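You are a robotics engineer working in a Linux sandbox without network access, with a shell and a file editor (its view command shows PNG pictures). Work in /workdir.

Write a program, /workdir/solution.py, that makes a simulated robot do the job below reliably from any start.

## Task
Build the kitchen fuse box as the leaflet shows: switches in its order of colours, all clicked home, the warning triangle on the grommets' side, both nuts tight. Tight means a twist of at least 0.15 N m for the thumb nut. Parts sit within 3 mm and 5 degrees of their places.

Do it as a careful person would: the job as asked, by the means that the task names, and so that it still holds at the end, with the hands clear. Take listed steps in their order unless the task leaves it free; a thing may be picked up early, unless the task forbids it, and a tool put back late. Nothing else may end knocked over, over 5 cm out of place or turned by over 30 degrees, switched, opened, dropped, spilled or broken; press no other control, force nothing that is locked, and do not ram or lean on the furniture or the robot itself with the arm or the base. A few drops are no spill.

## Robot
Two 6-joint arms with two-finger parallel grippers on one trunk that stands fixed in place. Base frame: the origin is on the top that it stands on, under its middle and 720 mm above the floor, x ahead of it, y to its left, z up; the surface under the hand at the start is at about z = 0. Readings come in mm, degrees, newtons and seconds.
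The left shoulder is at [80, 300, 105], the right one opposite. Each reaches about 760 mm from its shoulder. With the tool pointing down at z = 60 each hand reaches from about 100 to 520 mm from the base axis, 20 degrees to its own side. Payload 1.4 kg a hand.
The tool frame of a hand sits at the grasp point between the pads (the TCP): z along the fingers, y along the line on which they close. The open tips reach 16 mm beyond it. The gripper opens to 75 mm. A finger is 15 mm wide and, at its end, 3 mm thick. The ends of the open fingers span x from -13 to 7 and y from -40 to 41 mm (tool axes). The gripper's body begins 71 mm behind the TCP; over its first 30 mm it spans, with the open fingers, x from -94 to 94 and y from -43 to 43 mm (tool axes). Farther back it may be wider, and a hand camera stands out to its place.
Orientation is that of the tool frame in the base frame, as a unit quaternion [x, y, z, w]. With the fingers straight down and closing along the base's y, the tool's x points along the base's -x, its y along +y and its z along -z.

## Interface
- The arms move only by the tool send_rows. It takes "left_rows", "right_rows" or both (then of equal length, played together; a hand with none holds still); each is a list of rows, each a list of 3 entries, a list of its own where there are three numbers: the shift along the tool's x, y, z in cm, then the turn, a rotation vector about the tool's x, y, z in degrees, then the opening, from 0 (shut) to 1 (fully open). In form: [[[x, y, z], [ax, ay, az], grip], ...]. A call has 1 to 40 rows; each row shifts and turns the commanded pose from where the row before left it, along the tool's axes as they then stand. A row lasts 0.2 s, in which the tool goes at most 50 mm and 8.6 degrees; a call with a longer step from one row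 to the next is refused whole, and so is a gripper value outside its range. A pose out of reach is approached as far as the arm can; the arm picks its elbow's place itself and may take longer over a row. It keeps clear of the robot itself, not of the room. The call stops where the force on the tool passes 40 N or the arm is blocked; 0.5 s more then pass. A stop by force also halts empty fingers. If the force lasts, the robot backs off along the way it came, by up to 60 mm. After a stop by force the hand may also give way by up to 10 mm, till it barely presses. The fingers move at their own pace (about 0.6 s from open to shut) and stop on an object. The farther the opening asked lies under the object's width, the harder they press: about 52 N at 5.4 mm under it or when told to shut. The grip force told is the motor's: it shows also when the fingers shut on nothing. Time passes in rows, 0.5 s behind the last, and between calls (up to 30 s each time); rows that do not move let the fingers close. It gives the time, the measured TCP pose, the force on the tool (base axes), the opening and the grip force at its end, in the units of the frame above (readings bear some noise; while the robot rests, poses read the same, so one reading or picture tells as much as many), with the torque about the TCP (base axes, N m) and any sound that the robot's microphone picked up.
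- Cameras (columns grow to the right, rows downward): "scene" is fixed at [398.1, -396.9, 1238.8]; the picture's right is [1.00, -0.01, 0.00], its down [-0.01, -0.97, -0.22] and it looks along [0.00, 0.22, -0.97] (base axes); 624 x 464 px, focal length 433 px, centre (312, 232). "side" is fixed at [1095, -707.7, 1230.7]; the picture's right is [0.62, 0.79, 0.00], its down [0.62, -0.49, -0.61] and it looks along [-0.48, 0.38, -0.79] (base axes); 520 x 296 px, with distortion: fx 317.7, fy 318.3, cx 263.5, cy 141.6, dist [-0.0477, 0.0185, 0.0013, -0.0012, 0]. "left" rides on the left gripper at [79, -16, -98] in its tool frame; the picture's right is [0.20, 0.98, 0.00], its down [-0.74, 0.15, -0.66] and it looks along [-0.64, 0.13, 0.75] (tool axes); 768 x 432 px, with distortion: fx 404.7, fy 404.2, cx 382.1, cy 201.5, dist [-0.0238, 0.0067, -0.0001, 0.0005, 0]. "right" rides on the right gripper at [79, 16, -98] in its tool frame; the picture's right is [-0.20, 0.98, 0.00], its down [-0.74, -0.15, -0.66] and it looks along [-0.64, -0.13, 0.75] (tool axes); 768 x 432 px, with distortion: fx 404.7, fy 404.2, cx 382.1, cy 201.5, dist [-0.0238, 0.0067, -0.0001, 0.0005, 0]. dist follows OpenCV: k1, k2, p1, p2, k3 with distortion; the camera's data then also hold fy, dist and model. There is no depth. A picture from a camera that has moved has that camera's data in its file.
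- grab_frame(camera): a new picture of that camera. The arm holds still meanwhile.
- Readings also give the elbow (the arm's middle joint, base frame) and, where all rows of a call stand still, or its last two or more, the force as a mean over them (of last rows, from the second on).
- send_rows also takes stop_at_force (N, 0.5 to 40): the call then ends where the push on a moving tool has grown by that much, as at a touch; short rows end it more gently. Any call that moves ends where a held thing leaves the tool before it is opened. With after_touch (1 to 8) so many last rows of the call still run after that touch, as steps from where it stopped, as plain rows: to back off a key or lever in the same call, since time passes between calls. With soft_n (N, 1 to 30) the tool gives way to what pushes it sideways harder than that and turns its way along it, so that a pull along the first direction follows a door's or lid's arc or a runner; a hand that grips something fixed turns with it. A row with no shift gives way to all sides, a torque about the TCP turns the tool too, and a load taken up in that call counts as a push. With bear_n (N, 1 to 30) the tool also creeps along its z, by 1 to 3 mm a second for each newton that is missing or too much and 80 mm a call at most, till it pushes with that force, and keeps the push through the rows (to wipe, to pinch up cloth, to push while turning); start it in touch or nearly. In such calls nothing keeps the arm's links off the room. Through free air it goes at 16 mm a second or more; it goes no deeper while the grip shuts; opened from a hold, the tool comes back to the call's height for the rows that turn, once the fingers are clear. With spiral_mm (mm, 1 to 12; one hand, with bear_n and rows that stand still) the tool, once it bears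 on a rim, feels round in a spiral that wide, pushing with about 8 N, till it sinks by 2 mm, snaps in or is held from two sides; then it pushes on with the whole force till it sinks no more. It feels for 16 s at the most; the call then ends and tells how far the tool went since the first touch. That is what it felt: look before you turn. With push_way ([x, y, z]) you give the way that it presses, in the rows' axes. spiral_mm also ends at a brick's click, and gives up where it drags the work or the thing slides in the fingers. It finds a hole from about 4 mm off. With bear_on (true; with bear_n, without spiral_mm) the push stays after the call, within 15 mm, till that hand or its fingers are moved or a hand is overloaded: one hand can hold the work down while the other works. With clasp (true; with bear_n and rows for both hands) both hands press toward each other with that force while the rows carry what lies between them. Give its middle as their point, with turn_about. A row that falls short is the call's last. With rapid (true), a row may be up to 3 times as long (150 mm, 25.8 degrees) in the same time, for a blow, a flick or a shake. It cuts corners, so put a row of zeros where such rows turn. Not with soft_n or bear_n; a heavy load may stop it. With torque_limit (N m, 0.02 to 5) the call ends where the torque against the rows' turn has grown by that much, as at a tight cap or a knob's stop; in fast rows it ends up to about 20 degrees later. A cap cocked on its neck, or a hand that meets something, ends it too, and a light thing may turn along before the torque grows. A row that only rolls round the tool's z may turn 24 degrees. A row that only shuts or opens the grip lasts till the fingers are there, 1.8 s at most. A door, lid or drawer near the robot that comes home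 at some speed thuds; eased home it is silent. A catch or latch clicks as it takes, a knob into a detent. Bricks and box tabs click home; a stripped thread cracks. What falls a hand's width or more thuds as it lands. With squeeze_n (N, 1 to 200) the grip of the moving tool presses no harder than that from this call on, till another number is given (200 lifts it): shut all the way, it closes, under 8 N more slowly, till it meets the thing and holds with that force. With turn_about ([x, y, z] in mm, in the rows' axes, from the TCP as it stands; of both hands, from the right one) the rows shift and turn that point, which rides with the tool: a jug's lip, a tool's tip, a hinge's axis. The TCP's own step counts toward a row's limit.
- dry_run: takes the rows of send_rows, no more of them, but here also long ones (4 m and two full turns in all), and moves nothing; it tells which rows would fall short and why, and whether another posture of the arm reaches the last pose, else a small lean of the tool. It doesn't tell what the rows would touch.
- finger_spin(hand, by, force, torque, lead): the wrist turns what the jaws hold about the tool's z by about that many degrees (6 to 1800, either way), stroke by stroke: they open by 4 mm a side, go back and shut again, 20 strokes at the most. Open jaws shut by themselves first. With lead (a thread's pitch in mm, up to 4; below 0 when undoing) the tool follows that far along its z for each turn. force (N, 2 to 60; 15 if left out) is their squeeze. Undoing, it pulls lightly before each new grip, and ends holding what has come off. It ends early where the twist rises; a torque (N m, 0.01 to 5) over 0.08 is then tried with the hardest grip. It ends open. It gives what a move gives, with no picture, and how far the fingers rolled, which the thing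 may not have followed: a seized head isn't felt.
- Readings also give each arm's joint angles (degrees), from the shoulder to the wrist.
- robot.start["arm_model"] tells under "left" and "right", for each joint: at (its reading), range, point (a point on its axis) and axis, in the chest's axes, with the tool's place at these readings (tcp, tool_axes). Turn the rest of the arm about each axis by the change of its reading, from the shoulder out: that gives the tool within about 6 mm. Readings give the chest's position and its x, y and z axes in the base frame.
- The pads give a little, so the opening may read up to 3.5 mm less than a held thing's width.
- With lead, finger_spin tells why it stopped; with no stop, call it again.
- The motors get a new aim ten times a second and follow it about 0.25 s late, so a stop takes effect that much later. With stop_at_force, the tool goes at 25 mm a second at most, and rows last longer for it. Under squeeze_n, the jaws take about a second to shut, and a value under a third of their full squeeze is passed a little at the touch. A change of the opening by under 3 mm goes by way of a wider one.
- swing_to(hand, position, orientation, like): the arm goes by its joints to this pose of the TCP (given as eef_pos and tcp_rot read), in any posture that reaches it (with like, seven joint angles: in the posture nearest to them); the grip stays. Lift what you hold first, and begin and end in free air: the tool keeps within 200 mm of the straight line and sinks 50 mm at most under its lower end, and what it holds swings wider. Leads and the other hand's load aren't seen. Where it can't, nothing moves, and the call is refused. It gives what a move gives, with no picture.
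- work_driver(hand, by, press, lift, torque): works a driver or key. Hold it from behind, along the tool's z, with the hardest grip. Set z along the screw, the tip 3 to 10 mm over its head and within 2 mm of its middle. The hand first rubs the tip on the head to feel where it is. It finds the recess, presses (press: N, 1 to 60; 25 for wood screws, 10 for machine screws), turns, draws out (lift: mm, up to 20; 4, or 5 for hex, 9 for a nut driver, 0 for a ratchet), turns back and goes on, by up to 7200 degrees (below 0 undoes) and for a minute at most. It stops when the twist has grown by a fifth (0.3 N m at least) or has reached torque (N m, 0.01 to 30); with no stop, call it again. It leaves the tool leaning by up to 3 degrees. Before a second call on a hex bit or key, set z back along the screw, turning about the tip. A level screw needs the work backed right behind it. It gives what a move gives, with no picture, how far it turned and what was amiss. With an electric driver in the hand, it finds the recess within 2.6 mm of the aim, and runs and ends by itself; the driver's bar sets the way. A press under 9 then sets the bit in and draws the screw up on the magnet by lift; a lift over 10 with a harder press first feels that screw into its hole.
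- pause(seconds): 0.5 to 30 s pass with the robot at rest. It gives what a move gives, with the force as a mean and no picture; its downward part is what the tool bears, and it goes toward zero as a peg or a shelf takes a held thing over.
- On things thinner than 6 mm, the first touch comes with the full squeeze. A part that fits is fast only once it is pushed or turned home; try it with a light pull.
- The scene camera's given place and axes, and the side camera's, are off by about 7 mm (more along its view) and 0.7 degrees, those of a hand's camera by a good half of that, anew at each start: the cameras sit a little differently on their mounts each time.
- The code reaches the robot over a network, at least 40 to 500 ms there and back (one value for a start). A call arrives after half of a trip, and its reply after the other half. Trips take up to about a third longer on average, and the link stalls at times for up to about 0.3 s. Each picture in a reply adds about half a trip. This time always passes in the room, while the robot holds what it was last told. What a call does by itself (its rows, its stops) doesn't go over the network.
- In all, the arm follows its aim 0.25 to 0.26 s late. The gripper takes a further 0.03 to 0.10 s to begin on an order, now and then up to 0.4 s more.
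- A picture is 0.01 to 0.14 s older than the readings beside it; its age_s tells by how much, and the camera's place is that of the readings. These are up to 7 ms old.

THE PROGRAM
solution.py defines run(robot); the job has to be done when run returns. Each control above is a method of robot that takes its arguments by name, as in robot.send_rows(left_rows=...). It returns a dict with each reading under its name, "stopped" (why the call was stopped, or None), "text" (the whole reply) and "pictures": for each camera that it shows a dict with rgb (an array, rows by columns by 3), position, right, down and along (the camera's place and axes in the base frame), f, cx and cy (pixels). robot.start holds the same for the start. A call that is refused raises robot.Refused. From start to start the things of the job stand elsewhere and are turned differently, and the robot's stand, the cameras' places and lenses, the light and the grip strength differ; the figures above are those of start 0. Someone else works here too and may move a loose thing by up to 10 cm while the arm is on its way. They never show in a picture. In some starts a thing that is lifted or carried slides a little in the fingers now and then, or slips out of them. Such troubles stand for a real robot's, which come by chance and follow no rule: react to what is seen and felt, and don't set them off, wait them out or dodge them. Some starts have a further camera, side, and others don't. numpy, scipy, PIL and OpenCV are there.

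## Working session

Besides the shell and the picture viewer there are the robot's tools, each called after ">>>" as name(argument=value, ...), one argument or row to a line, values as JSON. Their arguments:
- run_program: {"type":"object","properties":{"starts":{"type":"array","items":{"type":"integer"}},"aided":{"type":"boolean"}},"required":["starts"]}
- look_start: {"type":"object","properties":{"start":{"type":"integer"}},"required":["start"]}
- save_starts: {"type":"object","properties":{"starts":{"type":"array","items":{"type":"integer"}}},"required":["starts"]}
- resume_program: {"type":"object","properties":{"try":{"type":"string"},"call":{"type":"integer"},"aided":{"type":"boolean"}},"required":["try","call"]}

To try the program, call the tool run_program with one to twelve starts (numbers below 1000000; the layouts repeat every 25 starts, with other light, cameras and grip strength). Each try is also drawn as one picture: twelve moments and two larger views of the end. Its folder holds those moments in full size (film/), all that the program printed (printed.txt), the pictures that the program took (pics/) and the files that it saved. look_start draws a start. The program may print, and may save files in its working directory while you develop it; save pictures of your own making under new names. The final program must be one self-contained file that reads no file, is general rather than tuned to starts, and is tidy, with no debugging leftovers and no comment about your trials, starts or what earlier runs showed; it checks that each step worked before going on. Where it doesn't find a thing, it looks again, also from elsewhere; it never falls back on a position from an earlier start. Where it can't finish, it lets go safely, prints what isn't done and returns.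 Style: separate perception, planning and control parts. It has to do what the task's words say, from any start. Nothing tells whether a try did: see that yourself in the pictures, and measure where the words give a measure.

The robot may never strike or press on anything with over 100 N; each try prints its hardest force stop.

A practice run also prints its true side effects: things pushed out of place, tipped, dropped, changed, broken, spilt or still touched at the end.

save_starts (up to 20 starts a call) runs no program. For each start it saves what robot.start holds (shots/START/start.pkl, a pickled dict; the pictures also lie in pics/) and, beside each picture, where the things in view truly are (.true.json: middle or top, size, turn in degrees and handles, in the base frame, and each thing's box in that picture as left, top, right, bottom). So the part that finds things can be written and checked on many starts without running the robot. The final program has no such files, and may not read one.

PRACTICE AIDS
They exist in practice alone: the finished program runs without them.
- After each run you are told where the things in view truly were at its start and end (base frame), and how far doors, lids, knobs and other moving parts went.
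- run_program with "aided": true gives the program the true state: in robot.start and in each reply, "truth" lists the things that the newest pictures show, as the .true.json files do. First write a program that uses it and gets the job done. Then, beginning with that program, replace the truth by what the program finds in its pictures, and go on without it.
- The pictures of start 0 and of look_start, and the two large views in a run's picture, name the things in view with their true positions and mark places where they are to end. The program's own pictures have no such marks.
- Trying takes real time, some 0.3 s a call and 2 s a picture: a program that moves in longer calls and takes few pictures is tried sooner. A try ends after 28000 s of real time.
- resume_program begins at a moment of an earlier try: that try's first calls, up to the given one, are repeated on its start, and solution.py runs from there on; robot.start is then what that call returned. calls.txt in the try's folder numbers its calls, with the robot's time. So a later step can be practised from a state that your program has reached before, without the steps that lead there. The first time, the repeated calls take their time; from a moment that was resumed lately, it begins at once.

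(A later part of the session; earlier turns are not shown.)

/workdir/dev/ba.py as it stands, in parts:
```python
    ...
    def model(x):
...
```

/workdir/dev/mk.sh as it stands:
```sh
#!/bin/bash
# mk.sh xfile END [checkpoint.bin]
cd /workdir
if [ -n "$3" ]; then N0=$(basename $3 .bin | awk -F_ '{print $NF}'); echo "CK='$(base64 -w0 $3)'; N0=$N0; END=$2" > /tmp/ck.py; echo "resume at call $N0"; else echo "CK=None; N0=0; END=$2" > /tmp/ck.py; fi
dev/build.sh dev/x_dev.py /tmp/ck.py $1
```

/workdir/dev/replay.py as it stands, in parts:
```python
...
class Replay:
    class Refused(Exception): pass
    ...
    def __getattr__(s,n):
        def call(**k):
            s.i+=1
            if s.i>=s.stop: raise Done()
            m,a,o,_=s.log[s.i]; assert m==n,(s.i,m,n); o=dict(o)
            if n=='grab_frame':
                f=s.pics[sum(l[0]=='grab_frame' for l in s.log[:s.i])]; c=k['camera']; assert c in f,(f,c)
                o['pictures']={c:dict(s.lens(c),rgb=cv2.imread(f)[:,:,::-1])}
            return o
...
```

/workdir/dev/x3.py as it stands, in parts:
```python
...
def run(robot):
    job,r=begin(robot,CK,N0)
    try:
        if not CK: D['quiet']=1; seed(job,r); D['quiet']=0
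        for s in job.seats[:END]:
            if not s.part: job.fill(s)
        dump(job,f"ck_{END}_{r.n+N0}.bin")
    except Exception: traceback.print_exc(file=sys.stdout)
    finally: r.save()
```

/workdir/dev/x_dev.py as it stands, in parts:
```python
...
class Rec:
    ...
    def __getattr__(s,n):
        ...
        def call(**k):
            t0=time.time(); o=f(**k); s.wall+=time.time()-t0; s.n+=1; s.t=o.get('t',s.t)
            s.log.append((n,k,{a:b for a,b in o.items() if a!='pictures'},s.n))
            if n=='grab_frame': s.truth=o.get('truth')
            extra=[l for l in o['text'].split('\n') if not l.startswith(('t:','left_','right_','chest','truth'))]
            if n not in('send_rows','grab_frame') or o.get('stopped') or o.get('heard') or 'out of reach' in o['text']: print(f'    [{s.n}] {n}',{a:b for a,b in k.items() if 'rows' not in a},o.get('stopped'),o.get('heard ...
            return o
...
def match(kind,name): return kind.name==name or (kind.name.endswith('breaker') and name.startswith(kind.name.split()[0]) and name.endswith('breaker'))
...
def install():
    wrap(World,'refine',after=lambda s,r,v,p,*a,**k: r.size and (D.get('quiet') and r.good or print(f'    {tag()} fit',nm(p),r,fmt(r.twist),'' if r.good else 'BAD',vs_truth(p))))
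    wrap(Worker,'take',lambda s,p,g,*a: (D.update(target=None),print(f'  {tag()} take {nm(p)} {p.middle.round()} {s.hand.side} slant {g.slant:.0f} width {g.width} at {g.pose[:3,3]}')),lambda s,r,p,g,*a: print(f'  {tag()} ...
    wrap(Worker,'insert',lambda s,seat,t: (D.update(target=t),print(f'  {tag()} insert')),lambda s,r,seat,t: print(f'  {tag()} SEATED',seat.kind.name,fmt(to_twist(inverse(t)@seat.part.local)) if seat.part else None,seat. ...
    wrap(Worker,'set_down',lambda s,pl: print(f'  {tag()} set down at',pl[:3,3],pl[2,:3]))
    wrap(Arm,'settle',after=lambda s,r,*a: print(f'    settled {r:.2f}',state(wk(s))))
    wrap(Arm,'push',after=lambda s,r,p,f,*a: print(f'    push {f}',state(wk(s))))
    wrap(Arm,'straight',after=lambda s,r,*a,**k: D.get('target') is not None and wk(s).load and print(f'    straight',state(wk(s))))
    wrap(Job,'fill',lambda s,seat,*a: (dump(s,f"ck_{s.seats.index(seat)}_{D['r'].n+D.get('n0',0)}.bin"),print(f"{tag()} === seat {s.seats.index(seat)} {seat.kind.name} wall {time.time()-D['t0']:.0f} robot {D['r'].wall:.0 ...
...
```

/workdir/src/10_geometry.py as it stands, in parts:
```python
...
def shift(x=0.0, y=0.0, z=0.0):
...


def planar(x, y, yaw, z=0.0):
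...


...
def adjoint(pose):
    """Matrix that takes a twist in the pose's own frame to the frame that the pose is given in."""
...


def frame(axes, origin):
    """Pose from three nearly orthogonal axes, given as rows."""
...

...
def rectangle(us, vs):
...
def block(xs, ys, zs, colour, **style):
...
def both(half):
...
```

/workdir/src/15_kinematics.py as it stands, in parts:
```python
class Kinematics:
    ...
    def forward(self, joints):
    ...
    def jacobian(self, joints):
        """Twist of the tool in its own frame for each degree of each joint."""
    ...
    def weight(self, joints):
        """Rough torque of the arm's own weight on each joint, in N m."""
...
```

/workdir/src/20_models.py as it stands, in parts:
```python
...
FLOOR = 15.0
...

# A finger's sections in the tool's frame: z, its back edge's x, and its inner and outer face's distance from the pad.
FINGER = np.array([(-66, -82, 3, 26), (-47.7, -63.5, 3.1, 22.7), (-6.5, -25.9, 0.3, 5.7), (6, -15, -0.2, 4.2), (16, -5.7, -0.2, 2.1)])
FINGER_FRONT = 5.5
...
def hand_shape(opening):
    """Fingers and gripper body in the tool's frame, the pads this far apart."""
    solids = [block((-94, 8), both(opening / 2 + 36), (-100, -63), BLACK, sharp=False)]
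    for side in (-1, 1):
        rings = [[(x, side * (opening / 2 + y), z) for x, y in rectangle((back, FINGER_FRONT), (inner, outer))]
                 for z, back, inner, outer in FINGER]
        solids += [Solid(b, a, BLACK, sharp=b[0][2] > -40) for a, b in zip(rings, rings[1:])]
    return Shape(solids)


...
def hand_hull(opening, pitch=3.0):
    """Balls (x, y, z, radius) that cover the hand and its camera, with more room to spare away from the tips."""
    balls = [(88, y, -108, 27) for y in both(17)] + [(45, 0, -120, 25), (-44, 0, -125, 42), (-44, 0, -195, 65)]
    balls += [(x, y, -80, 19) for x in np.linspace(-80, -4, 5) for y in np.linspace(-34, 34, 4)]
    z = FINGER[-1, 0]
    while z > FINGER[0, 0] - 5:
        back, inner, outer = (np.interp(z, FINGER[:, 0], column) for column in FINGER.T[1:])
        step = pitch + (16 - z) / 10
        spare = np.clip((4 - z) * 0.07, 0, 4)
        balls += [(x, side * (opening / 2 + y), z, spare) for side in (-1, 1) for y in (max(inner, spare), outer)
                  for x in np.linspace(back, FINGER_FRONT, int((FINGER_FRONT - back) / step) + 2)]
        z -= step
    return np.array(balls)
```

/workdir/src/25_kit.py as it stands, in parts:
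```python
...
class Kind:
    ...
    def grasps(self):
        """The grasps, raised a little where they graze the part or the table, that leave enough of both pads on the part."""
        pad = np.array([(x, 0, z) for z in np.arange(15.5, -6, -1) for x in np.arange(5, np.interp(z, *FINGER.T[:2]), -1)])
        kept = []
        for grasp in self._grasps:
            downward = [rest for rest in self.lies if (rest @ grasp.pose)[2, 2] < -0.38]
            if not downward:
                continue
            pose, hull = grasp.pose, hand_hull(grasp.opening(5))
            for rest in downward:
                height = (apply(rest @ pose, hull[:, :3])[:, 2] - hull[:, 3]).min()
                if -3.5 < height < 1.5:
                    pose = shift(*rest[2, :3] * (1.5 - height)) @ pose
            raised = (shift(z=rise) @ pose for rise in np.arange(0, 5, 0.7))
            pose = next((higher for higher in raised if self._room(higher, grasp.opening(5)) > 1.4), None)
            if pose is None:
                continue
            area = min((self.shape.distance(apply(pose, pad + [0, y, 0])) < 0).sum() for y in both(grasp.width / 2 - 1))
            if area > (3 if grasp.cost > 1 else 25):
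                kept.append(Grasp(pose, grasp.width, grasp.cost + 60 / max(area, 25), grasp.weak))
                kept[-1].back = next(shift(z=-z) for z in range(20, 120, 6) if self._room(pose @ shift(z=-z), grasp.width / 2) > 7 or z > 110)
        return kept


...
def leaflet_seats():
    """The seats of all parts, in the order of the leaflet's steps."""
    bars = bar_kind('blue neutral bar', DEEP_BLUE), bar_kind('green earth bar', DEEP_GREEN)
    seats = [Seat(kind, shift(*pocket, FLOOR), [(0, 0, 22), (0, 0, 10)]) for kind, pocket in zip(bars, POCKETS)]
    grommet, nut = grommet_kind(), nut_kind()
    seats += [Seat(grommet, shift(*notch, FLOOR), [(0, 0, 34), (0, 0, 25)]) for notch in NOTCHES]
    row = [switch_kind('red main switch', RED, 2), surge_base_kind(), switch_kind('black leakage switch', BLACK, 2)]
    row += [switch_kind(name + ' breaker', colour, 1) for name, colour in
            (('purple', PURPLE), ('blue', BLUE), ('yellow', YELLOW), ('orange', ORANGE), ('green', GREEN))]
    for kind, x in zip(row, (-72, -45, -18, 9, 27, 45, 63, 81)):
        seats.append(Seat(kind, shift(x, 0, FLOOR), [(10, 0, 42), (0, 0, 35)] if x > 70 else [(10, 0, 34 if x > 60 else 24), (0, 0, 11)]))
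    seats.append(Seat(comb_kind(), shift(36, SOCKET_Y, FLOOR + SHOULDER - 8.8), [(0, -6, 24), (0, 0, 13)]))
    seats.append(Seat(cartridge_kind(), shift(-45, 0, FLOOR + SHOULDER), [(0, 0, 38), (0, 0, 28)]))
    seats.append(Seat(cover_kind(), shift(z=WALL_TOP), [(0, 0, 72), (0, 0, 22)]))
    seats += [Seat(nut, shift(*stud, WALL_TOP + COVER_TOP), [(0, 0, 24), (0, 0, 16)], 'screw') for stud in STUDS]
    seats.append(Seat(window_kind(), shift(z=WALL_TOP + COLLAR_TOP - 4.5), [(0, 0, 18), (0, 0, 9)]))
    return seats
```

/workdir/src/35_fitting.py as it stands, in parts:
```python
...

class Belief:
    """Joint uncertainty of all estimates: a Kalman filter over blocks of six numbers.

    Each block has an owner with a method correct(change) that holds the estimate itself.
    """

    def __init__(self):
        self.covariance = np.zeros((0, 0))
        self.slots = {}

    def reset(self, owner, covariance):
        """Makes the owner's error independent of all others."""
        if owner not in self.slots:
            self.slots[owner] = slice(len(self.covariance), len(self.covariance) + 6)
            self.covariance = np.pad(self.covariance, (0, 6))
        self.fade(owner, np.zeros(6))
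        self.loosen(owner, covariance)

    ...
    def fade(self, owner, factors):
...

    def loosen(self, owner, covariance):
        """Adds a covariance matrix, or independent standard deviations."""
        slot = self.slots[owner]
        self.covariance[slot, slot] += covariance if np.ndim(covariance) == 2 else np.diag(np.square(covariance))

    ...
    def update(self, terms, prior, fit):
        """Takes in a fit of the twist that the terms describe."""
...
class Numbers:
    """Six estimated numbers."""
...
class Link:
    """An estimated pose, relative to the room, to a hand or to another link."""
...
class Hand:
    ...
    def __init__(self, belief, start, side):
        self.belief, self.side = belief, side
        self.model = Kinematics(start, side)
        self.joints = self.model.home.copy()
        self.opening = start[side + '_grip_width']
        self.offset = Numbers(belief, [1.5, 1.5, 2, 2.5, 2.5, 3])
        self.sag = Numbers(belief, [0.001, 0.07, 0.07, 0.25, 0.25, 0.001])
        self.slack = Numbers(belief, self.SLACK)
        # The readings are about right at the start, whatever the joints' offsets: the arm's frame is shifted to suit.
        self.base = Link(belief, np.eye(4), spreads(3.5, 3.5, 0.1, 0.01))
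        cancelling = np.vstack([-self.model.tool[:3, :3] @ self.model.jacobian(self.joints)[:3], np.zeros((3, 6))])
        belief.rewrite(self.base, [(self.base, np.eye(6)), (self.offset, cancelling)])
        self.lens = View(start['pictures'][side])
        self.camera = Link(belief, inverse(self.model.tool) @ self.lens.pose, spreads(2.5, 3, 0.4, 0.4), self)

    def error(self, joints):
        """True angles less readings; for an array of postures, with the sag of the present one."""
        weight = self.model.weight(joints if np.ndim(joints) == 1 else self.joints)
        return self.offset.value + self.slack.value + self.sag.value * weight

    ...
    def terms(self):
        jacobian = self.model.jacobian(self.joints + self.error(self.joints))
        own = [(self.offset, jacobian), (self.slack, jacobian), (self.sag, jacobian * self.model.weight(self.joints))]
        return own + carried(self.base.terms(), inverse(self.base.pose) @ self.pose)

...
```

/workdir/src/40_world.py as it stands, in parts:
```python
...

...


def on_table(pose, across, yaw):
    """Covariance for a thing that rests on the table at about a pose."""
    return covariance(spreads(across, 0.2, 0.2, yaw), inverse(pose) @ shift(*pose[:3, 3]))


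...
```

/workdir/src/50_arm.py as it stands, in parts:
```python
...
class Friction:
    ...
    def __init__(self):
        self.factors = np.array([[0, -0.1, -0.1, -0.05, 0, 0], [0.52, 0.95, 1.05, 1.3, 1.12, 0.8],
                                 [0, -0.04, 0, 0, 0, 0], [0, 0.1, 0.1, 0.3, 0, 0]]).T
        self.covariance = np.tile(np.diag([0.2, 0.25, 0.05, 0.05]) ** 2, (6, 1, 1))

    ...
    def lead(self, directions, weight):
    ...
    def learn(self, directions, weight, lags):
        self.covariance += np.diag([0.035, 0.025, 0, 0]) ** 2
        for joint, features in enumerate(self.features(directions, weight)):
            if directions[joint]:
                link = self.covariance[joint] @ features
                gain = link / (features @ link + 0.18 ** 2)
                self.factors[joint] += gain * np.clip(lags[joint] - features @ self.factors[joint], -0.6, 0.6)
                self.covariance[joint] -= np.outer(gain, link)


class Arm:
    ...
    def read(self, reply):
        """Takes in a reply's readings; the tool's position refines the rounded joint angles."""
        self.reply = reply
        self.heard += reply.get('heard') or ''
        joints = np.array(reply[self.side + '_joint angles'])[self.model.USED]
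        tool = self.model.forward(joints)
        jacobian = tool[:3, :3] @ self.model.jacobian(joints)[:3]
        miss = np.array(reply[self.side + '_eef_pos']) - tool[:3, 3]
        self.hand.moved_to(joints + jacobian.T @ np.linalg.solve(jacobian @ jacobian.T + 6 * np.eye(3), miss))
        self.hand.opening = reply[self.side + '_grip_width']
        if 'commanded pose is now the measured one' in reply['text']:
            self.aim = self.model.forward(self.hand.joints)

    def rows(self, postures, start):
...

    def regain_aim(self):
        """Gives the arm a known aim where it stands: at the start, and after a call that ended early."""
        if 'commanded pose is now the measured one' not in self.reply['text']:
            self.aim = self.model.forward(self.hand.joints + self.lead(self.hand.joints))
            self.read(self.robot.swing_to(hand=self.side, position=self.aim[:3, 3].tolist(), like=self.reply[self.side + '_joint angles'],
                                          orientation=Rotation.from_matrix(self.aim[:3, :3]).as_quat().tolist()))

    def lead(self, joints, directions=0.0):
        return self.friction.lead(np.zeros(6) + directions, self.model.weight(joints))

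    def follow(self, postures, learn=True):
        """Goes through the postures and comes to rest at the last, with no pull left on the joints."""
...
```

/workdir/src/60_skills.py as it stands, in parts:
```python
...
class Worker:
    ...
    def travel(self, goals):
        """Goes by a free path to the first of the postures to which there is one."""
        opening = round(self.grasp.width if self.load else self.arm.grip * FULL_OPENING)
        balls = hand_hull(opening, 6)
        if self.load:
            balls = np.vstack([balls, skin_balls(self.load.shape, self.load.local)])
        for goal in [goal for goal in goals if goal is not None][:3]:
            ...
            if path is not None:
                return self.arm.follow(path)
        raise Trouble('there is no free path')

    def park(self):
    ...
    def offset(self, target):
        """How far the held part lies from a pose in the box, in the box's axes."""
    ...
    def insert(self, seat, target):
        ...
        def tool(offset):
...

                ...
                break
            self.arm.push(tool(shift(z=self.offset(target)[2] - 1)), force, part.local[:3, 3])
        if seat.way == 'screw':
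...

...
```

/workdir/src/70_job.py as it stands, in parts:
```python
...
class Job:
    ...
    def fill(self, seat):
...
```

```bash
cd /workdir; python3 - <<'E'
p='/workdir/src/20_models.py'; s=open(p).read()
old=s[s.index("# A finger's sections"):s.index("FULL_OPENING")]
new='''# A finger's sections in the tool's frame: z, its back and front edge's x, and its inner and outer face's distance from the pad.
FINGER = np.array([(-66.9, -81.2, 6.3, 3, 26), (-48.7, -62.6, 6.4, 3.1, 22.7), (-7.6, -24.8, 6.6, 0.3, 5.7),
                   (4.8, -13.9, 6.6, -0.2, 4.2), (14.8, -4.5, 6.7, -0.2, 2.1)])
TIP = 15.7
PAD = np.array([0.0, 0.0, 11.5])
'''
s=s.replace(old,new)
s=s.replace('''rectangle((back, FINGER_FRONT), (inner, outer))]
                 for z, back, inner, outer in FINGER]''','''rectangle((back, front), (inner, outer))]
                 for z, back, front, inner, outer in FINGER]''')
s=s.replace("    z = FINGER[-1, 0]\n","    z = TIP\n").replace("back, inner, outer = (np.interp","back, front, inner, outer = (np.interp")
s=s.replace("np.linspace(back, FINGER_FRONT, int((FINGER_FRONT - back) / step) + 2)","np.linspace(back, front, int((front - back) / step) + 2)")
s=s.replace("block((-94, 8), both(opening / 2 + 36), (-100, -63)","block((-94, 9), both(opening / 2 + 36), (-100, -64)")
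open(p,'w').write(s)
p='/workdir/src/25_kit.py'; s=open(p).read()
s=s.replace("for z in np.arange(15.5, -6, -1) for x in np.arange(5, np","for z in np.arange(15, -6, -1) for x in np.arange(6, np")
s=s.replace("shift(*pocket, FLOOR)","shift(*pocket, FLOOR + 1)").replace("shift(*notch, FLOOR)","shift(*notch, FLOOR + 1)")
open(p,'w').write(s)
p='/workdir/src/35_fitting.py'; s=open(p).read()
old=s[s.index("        self.sag = Numbers"):s.index("        cancelling =")]
new='''        self.sag = Numbers(belief, [0.001, 0.03, 0.04, 0.08, 0.15, 0.001], [0, 0.045, 0.04, 0.26, 0.25, 0])
        self.play = Numbers(belief, [0.001, 0.1, 0.001, 0.08, 0.08, 0.001], [0, 0.1, 0, 0.17, 0.17, 0])
        self.slack = Numbers(belief, self.SLACK)
        # The readings are about right at the start, whatever the joints' offsets: the arm's frame is shifted to suit.
        self.base = Link(belief, np.eye(4), covariance(np.r_[4, 4, 5, np.radians([0.25, 1.0, 0.01])], shift(*self.model.base)))
'''
s=s.replace(old,new)
s=s.replace("self.offset.value + self.slack.value + self.sag.value * weight","self.offset.value + self.slack.value + self.sag.value * weight + self.play.value * np.tanh(weight / 0.1)")
s=s.replace('''        jacobian = self.model.jacobian(self.joints + self.error(self.joints))
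        own = [(self.offset, jacobian), (self.slack, jacobian), (self.sag, jacobian * self.model.weight(self.joints))]''','''        jacobian, weight = self.model.jacobian(self.joints + self.error(self.joints)), self.model.weight(self.joints)
        own = [(self.offset, jacobian), (self.slack, jacobian), (self.sag, jacobian * weight), (self.play, jacobian * np.tanh(weight / 0.1))]''')
s=s.replace('''class Belief:''','''def covariance(spread, axes=np.eye(4)):
    """Covariance of a twist in a thing's frame, from standard deviations about a pose that is given in that frame."""
    return adjoint(axes) @ np.diag(np.square(spread)) @ adjoint(axes).T


class Belief:''')
s=s.replace('''        self.fade(owner, np.zeros(6))
        self.loosen(owner, covariance)''','''        self.fade(owner, np.zeros(6))
        self.loosen(owner, spread)''').replace("def reset(self, owner, covariance):","def reset(self, owner, spread):")
s=s.replace("def loosen(self, owner, covariance):","def loosen(self, owner, spread):").replace("+= covariance if np.ndim(covariance) == 2 else np.diag(np.square(covariance))","+= spread if np.ndim(spread) == 2 else np.diag(np.square(spread))")
open(p,'w').write(s)
p='/workdir/src/40_world.py'; s=open(p).read()
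s=s.replace(s[s.index("def covariance"):s.index("def on_table")],"")
open(p,'w').write(s)
p='/workdir/src/50_arm.py'; s=open(p).read()
s=s.replace('''np.array([[0, -0.1, -0.1, -0.05, 0, 0], [0.52, 0.95, 1.05, 1.3, 1.12, 0.8],
                                 [0, -0.04, 0, 0, 0, 0], [0, 0.1, 0.1, 0.3, 0, 0]]).T
        self.covariance = np.tile(np.diag([0.2, 0.25, 0.05, 0.05]) ** 2, (6, 1, 1))''','''np.array([[0, -0.1, -0.1, -0.05, 0, 0], [0.6, 1.05, 1.05, 1.15, 1.15, 0.95],
                                 [0, -0.045, 0, 0, 0, 0], [0, 0.14, 0.1, 0.2, 0, 0]]).T
        self.covariance = np.tile(np.diag([0.08, 0.25, 0.03, 0.04]) ** 2, (6, 1, 1))''').replace("np.diag([0.035, 0.025, 0, 0])","np.diag([0.01, 0.015, 0, 0])")
old=s[s.index("    def regain_aim"):s.index("    def lead(self, joints, directions=0.0)")]
new='''    def regain_aim(self):
        """Gives the arm a known aim where it stands; rows only tell changes, so their small losses add up."""
        aim = self.model.forward(self.hand.joints + self.lead(self.hand.joints))
        try:
            self.read(self.robot.swing_to(hand=self.side, position=aim[:3, 3].tolist(), like=self.reply[self.side + '_joint angles'],
                                          orientation=Rotation.from_matrix(aim[:3, :3]).as_quat().tolist()))
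        except self.robot.Refused:
            pass
        self.aim = aim

'''
s=s.replace(old,new)
s=s.replace('''        if 'commanded pose is now the measured one' in reply['text']:
            self.aim = self.model.forward(self.hand.joints)
''','')
open(p,'w').write(s)
p='/workdir/src/60_skills.py'; s=open(p).read()
s=s.replace("                return self.arm.follow(path)\n","                self.arm.follow(path)\n                return self.arm.regain_aim()\n")
open(p,'w').write(s)
p='/workdir/dev/x_dev.py'; s=open(p).read()
s=s.replace("if n not in('send_rows','grab_frame') or","if n not in('send_rows','grab_frame','swing_to') or")
s=s.replace("t0=time.time(); o=f(**k); s.wall","t0=time.time()\n            try: o=f(**k)\n            except s.Refused as e: s.n+=1; s.log.append((n,k,'refused',s.n)); print('REFUSED',n,e); raise\n            s.wall")
open(p,'w').write(s)
p='/workdir/dev/replay.py'; s=open(p).read()
s=s.replace("assert m==n,(s.i,m,n); o=dict(o)","assert m==n,(s.i,m,n)\n            if o=='refused': raise s.Refused()\n            o=dict(o)")
open(p,'w').write(s)
p='/workdir/dev/x3.py'; s=open(p).read()
s=s.replace("            if not s.part: job.fill(s)\n",'''            for _ in range(2):
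                try:
                    if not s.part: job.fill(s)
                except Trouble as e:
                    print('TROUBLE',e)
                    if 'not where' not in str(e): raise
                    p=D['part']; t=min((t for t in r.truth if match(p.kind,t['name'])),key=lambda t:np.linalg.norm(p.middle-t['centre']))
                    p.local=planar(*t['centre'][:2],t['yaw'])@s.kind.rests[0 if t['tilt']<45 else 1]; job.world.belief.reset(p,on_table(p.local,2,2))
''')
open(p,'w').write(s)
p='/workdir/dev/x_dev.py'; s=open(p).read()
s=s.replace("D.update(target=None)","D.update(target=None,part=p)")
open(p,'w').write(s)
p='/workdir/src/60_skills.py'; s=open(p).read()
s=s.replace("tool(shift(z=self.offset(target)[2] - 1))","tool(shift(z=max(self.offset(target)[2], 0) - 1))")
open(p,'w').write(s)
E
dev/mk.sh dev/x3.py 18
```

```text
2123 solution.py
```

>>> run_program(
  starts=[0],
  aided=true,
)

```text
start 0: the program ran to its end; ended at 927 s after 437 calls; force stops 0; side effects: none; picture: runs/017_start0/film.png
truly, at the start (base frame, mm): busbar comb middle [97.0, 127.0, 5.0], turned -54.0 degrees; cable grommet middle [178.0, -248.0, 10.0], turned 167.0 degrees; cable grommet middle [187.0, -358.0, 10.0], turned -32.0 degrees; fuse box cover middle [623.0, -469.0, 34.0], turned -174.0 degrees; red main switch middle [589.0, 159.0, 41.0], turned 19.0 degrees; surge protector base middle [449.0, 232.0, 29.0], turned 143.0 degrees; black leakage switch middle [173.0, 314.0, 41.0], turned 157.0 degrees; purple hob breaker middle [355.0, 99.0, 41.0], turned -87.0 degrees; blue oven breaker middle [298.0, -12.0, 41.0], turned -87.0 degrees; yellow socket breaker middle [361.0, 213.0, 41.0], turned -119.0 degrees; orange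 fridge breaker middle [349.0, 48.0, 41.0], turned -86.0 degrees; green light breaker middle [397.0, 149.0, 41.0], turned -86.0 degrees; surge cartridge middle [237.0, 179.0, 12.0], turned 174.0 degrees; blue neutral bar middle [305.0, -387.0, 12.0], turned -61.0 degrees; green earth bar middle [526.0, 287.0, 12.0], turned -115.0 degrees; clear window middle [388.0, -568.0, 9.0], turned -18.0 degrees
truly, at the end (base frame, mm): busbar comb middle [97.0, 127.0, 5.0], turned -54.0 degrees; cable grommet middle [246.0, -180.0, 26.0], turned -90.0 degrees; cable grommet middle [247.0, -125.0, 26.0], turned 90.0 degrees; fuse box cover middle [623.0, -469.0, 34.0], turned -174.0 degrees; red main switch middle [330.0, -108.0, 59.0], turned -90.0 degrees; surge protector base middle [330.0, -135.0, 48.0], turned -90.0 degrees; black leakage switch middle [330.0, -162.0, 59.0], turned -90.0 degrees; purple hob breaker middle [330.0, -189.0, 59.0], turned -90.0 degrees; blue oven breaker middle [330.0, -207.0, 59.0], turned -90.0 degrees; yellow socket breaker middle [330.0, -225.0, 59.0], turned -90.0 degrees; orange fridge breaker middle [330.0, -243.0, 59.0], turned -90.0 degrees; green light breaker middle [330.0, -261.0, 59.0], turned -90.0 degrees; surge cartridge middle [237.0, 179.0, 12.0], turned 174.0 degrees; blue neutral bar middle [394.0, -155.0, 28.0], turned -90.0 degrees; green earth bar middle [394.0, -235.0, 28.0], turned -90.0 degrees; clear window middle [388.0, -568.0, 9.0], turned -18.0 degrees
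6  0.04 -0.02] F [0.6, -0.4, 2.1] w 44.5 
    push 4 [428 t=906] off [ 0.48  0.15  4.03  0.   -0.11  0.06] F [-0.4, 0.1, 3.5] w 44.5 
    [429] send_rows {} None snap ["right joints allow a turn about the tool's z of: [240.0, 0.0]", 'heard: snap']
    push 8 [429 t=908] off [ 2.1   0.34  2.74  0.04 -0.43  0.12] F [-0.5, 2.5, 5.8] w 44.5 snap
    [435 t=917] fit box edges 0.67 of 279, colours 0.87 [-0.54 -0.22 -0.02 -0.02  0.07  0.03]  
    [435 t=917] fit green breaker edges 0.60 of 264, colours 0.93 [-0.42  0.06  0.6   0.16  0.1   0.27]  est-true [-1.9 -1.3 -0.5] yaw 0.4 tilt 0
  [435 t=917] SEATED green breaker [ 0.26 -0.07  4.12  0.11  0.05  0.22] [81.26 -0.07 19.12]
[435 t=917] === seat 12 busbar comb wall 705 robot 628
  [435 t=917] take busbar comb [ 95. 126.   5.] right slant 90 width 19.6 at [ 0.  12.4 24.7]
    [436] send_rows {} None None ['right hand out of reach, approached as far as the arm can: row 25 (row 25: the arm would meet the other arm; short by 10.0 mm and 1.0 degrees)', "right joints allow a turn about the tool's z of: [60.0, 0.0]", 'the right forearm leant on something, up to 6 N']
TROUBLE the arm fell short
Traceback (most recent call last):
  File "solution.py", line 2115, in run
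    if not s.part: job.fill(s)
                   ~~~~~~~~^^^
  File "solution.py", line 2060, in g
    r=f(s,*a,**k)
  File "solution.py", line 2007, in fill
    worker.take(part, move.grasp)
    ~~~~~~~~~~~^^^^^^^^^^^^^^^^^^
  File "solution.py", line 2060, in g
    r=f(s,*a,**k)
  File "solution.py", line 1905, in take
    self.check_loose(self.look_at(part, 220, leaned(self.hand, part.pose @ grasp.pose @ grasp.back)), part)
                     ~~~~~~~~~~~~^^^^^^^^^^^^^^^^^^^^^^^^^^^^^^^^^^^^^^^^^^^^^^^^^^^^^^^^^^^^^^^^^^^
  File "solution.py", line 1888, in look_at
    self.travel(viewpoints(self.hand, self.world.things(), points, distance, self.hand.joints if near is None else near, used))
    ~~~~~~~~~~~^^^^^^^^^^^^^^^^^^^^^^^^^^^^^^^^^^^^^^^^^^^^^^^^^^^^^^^^^^^^^^^^^^^^^^^^^^^^^^^^^^^^^^^^^^^^^^^^^^^^^^^^^^^^^^^^
  File "solution.py", line 1874, in travel
    self.arm.follow(path)
    ~~~~~~~~~~~~~~~^^^^^^
  File "solution.py", line 1797, in follow
    self.send([first] + aims + [aims[-1]] * 3 + [path[-1] + self.lead(path[-1])])
    ~~~~~~~~~^^^^^^^^^^^^^^^^^^^^^^^^^^^^^^^^^^^^^^^^^^^^^^^^^^^^^^^^^^^^^^^^^^^^
  File "solution.py", line 1776, in send
    raise Trouble(reply['stopped'] or 'the arm fell short')
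<run_path>.Trouble: the arm fell short
```

```bash
cd /workdir; ls; wc -l src/*.py dev/*.py
```

```text
dev
pics
runs
shots
solution.py
src
start0
view
    13 src/00_head.py
   227 src/10_geometry.py
    82 src/15_kinematics.py
   190 src/20_models.py
   163 src/25_kit.py
   248 src/30_views.py
   256 src/35_fitting.py
   106 src/40_world.py
   151 src/45_space.py
    48 src/46_looking.py
   209 src/47_transfer.py
   158 src/50_arm.py
   131 src/60_skills.py
    28 src/70_job.py
    14 dev/aim.py
    59 dev/ba.py
    29 dev/base.py
    21 dev/cam.py
    22 dev/core.py
    52 dev/crop.py
    63 dev/dims.py
     8 dev/env.py
    40 dev/fitkin.py
    27 dev/kin.py
    56 dev/lib.py
    13 dev/maps.py
     8 dev/mont.py
    91 dev/pmodels.py
     8 dev/rec.py
    25 dev/replay.py
   129 dev/sfm.py
     7 dev/sfm2.py
    12 dev/show.py
    15 dev/t1.py
    15 dev/t10.py
    36 dev/t11.py
    11 dev/t12.py
    36 dev/t13.py
    30 dev/t2.py
    27 dev/t3.py
    20 dev/t4.py
    22 dev/t5.py
    11 dev/t6.py
    29 dev/t7.py
    10 dev/t8.py
    24 dev/t9.py
    21 dev/tdiag.py
    45 dev/tp.py
    25 dev/x1.py
     7 dev/x2.py
    34 dev/x3.py
    34 dev/x4.py
    78 dev/x_dev.py
    75 dev/x_h.py
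    19 dev/x_rec.py
  3318 total
```

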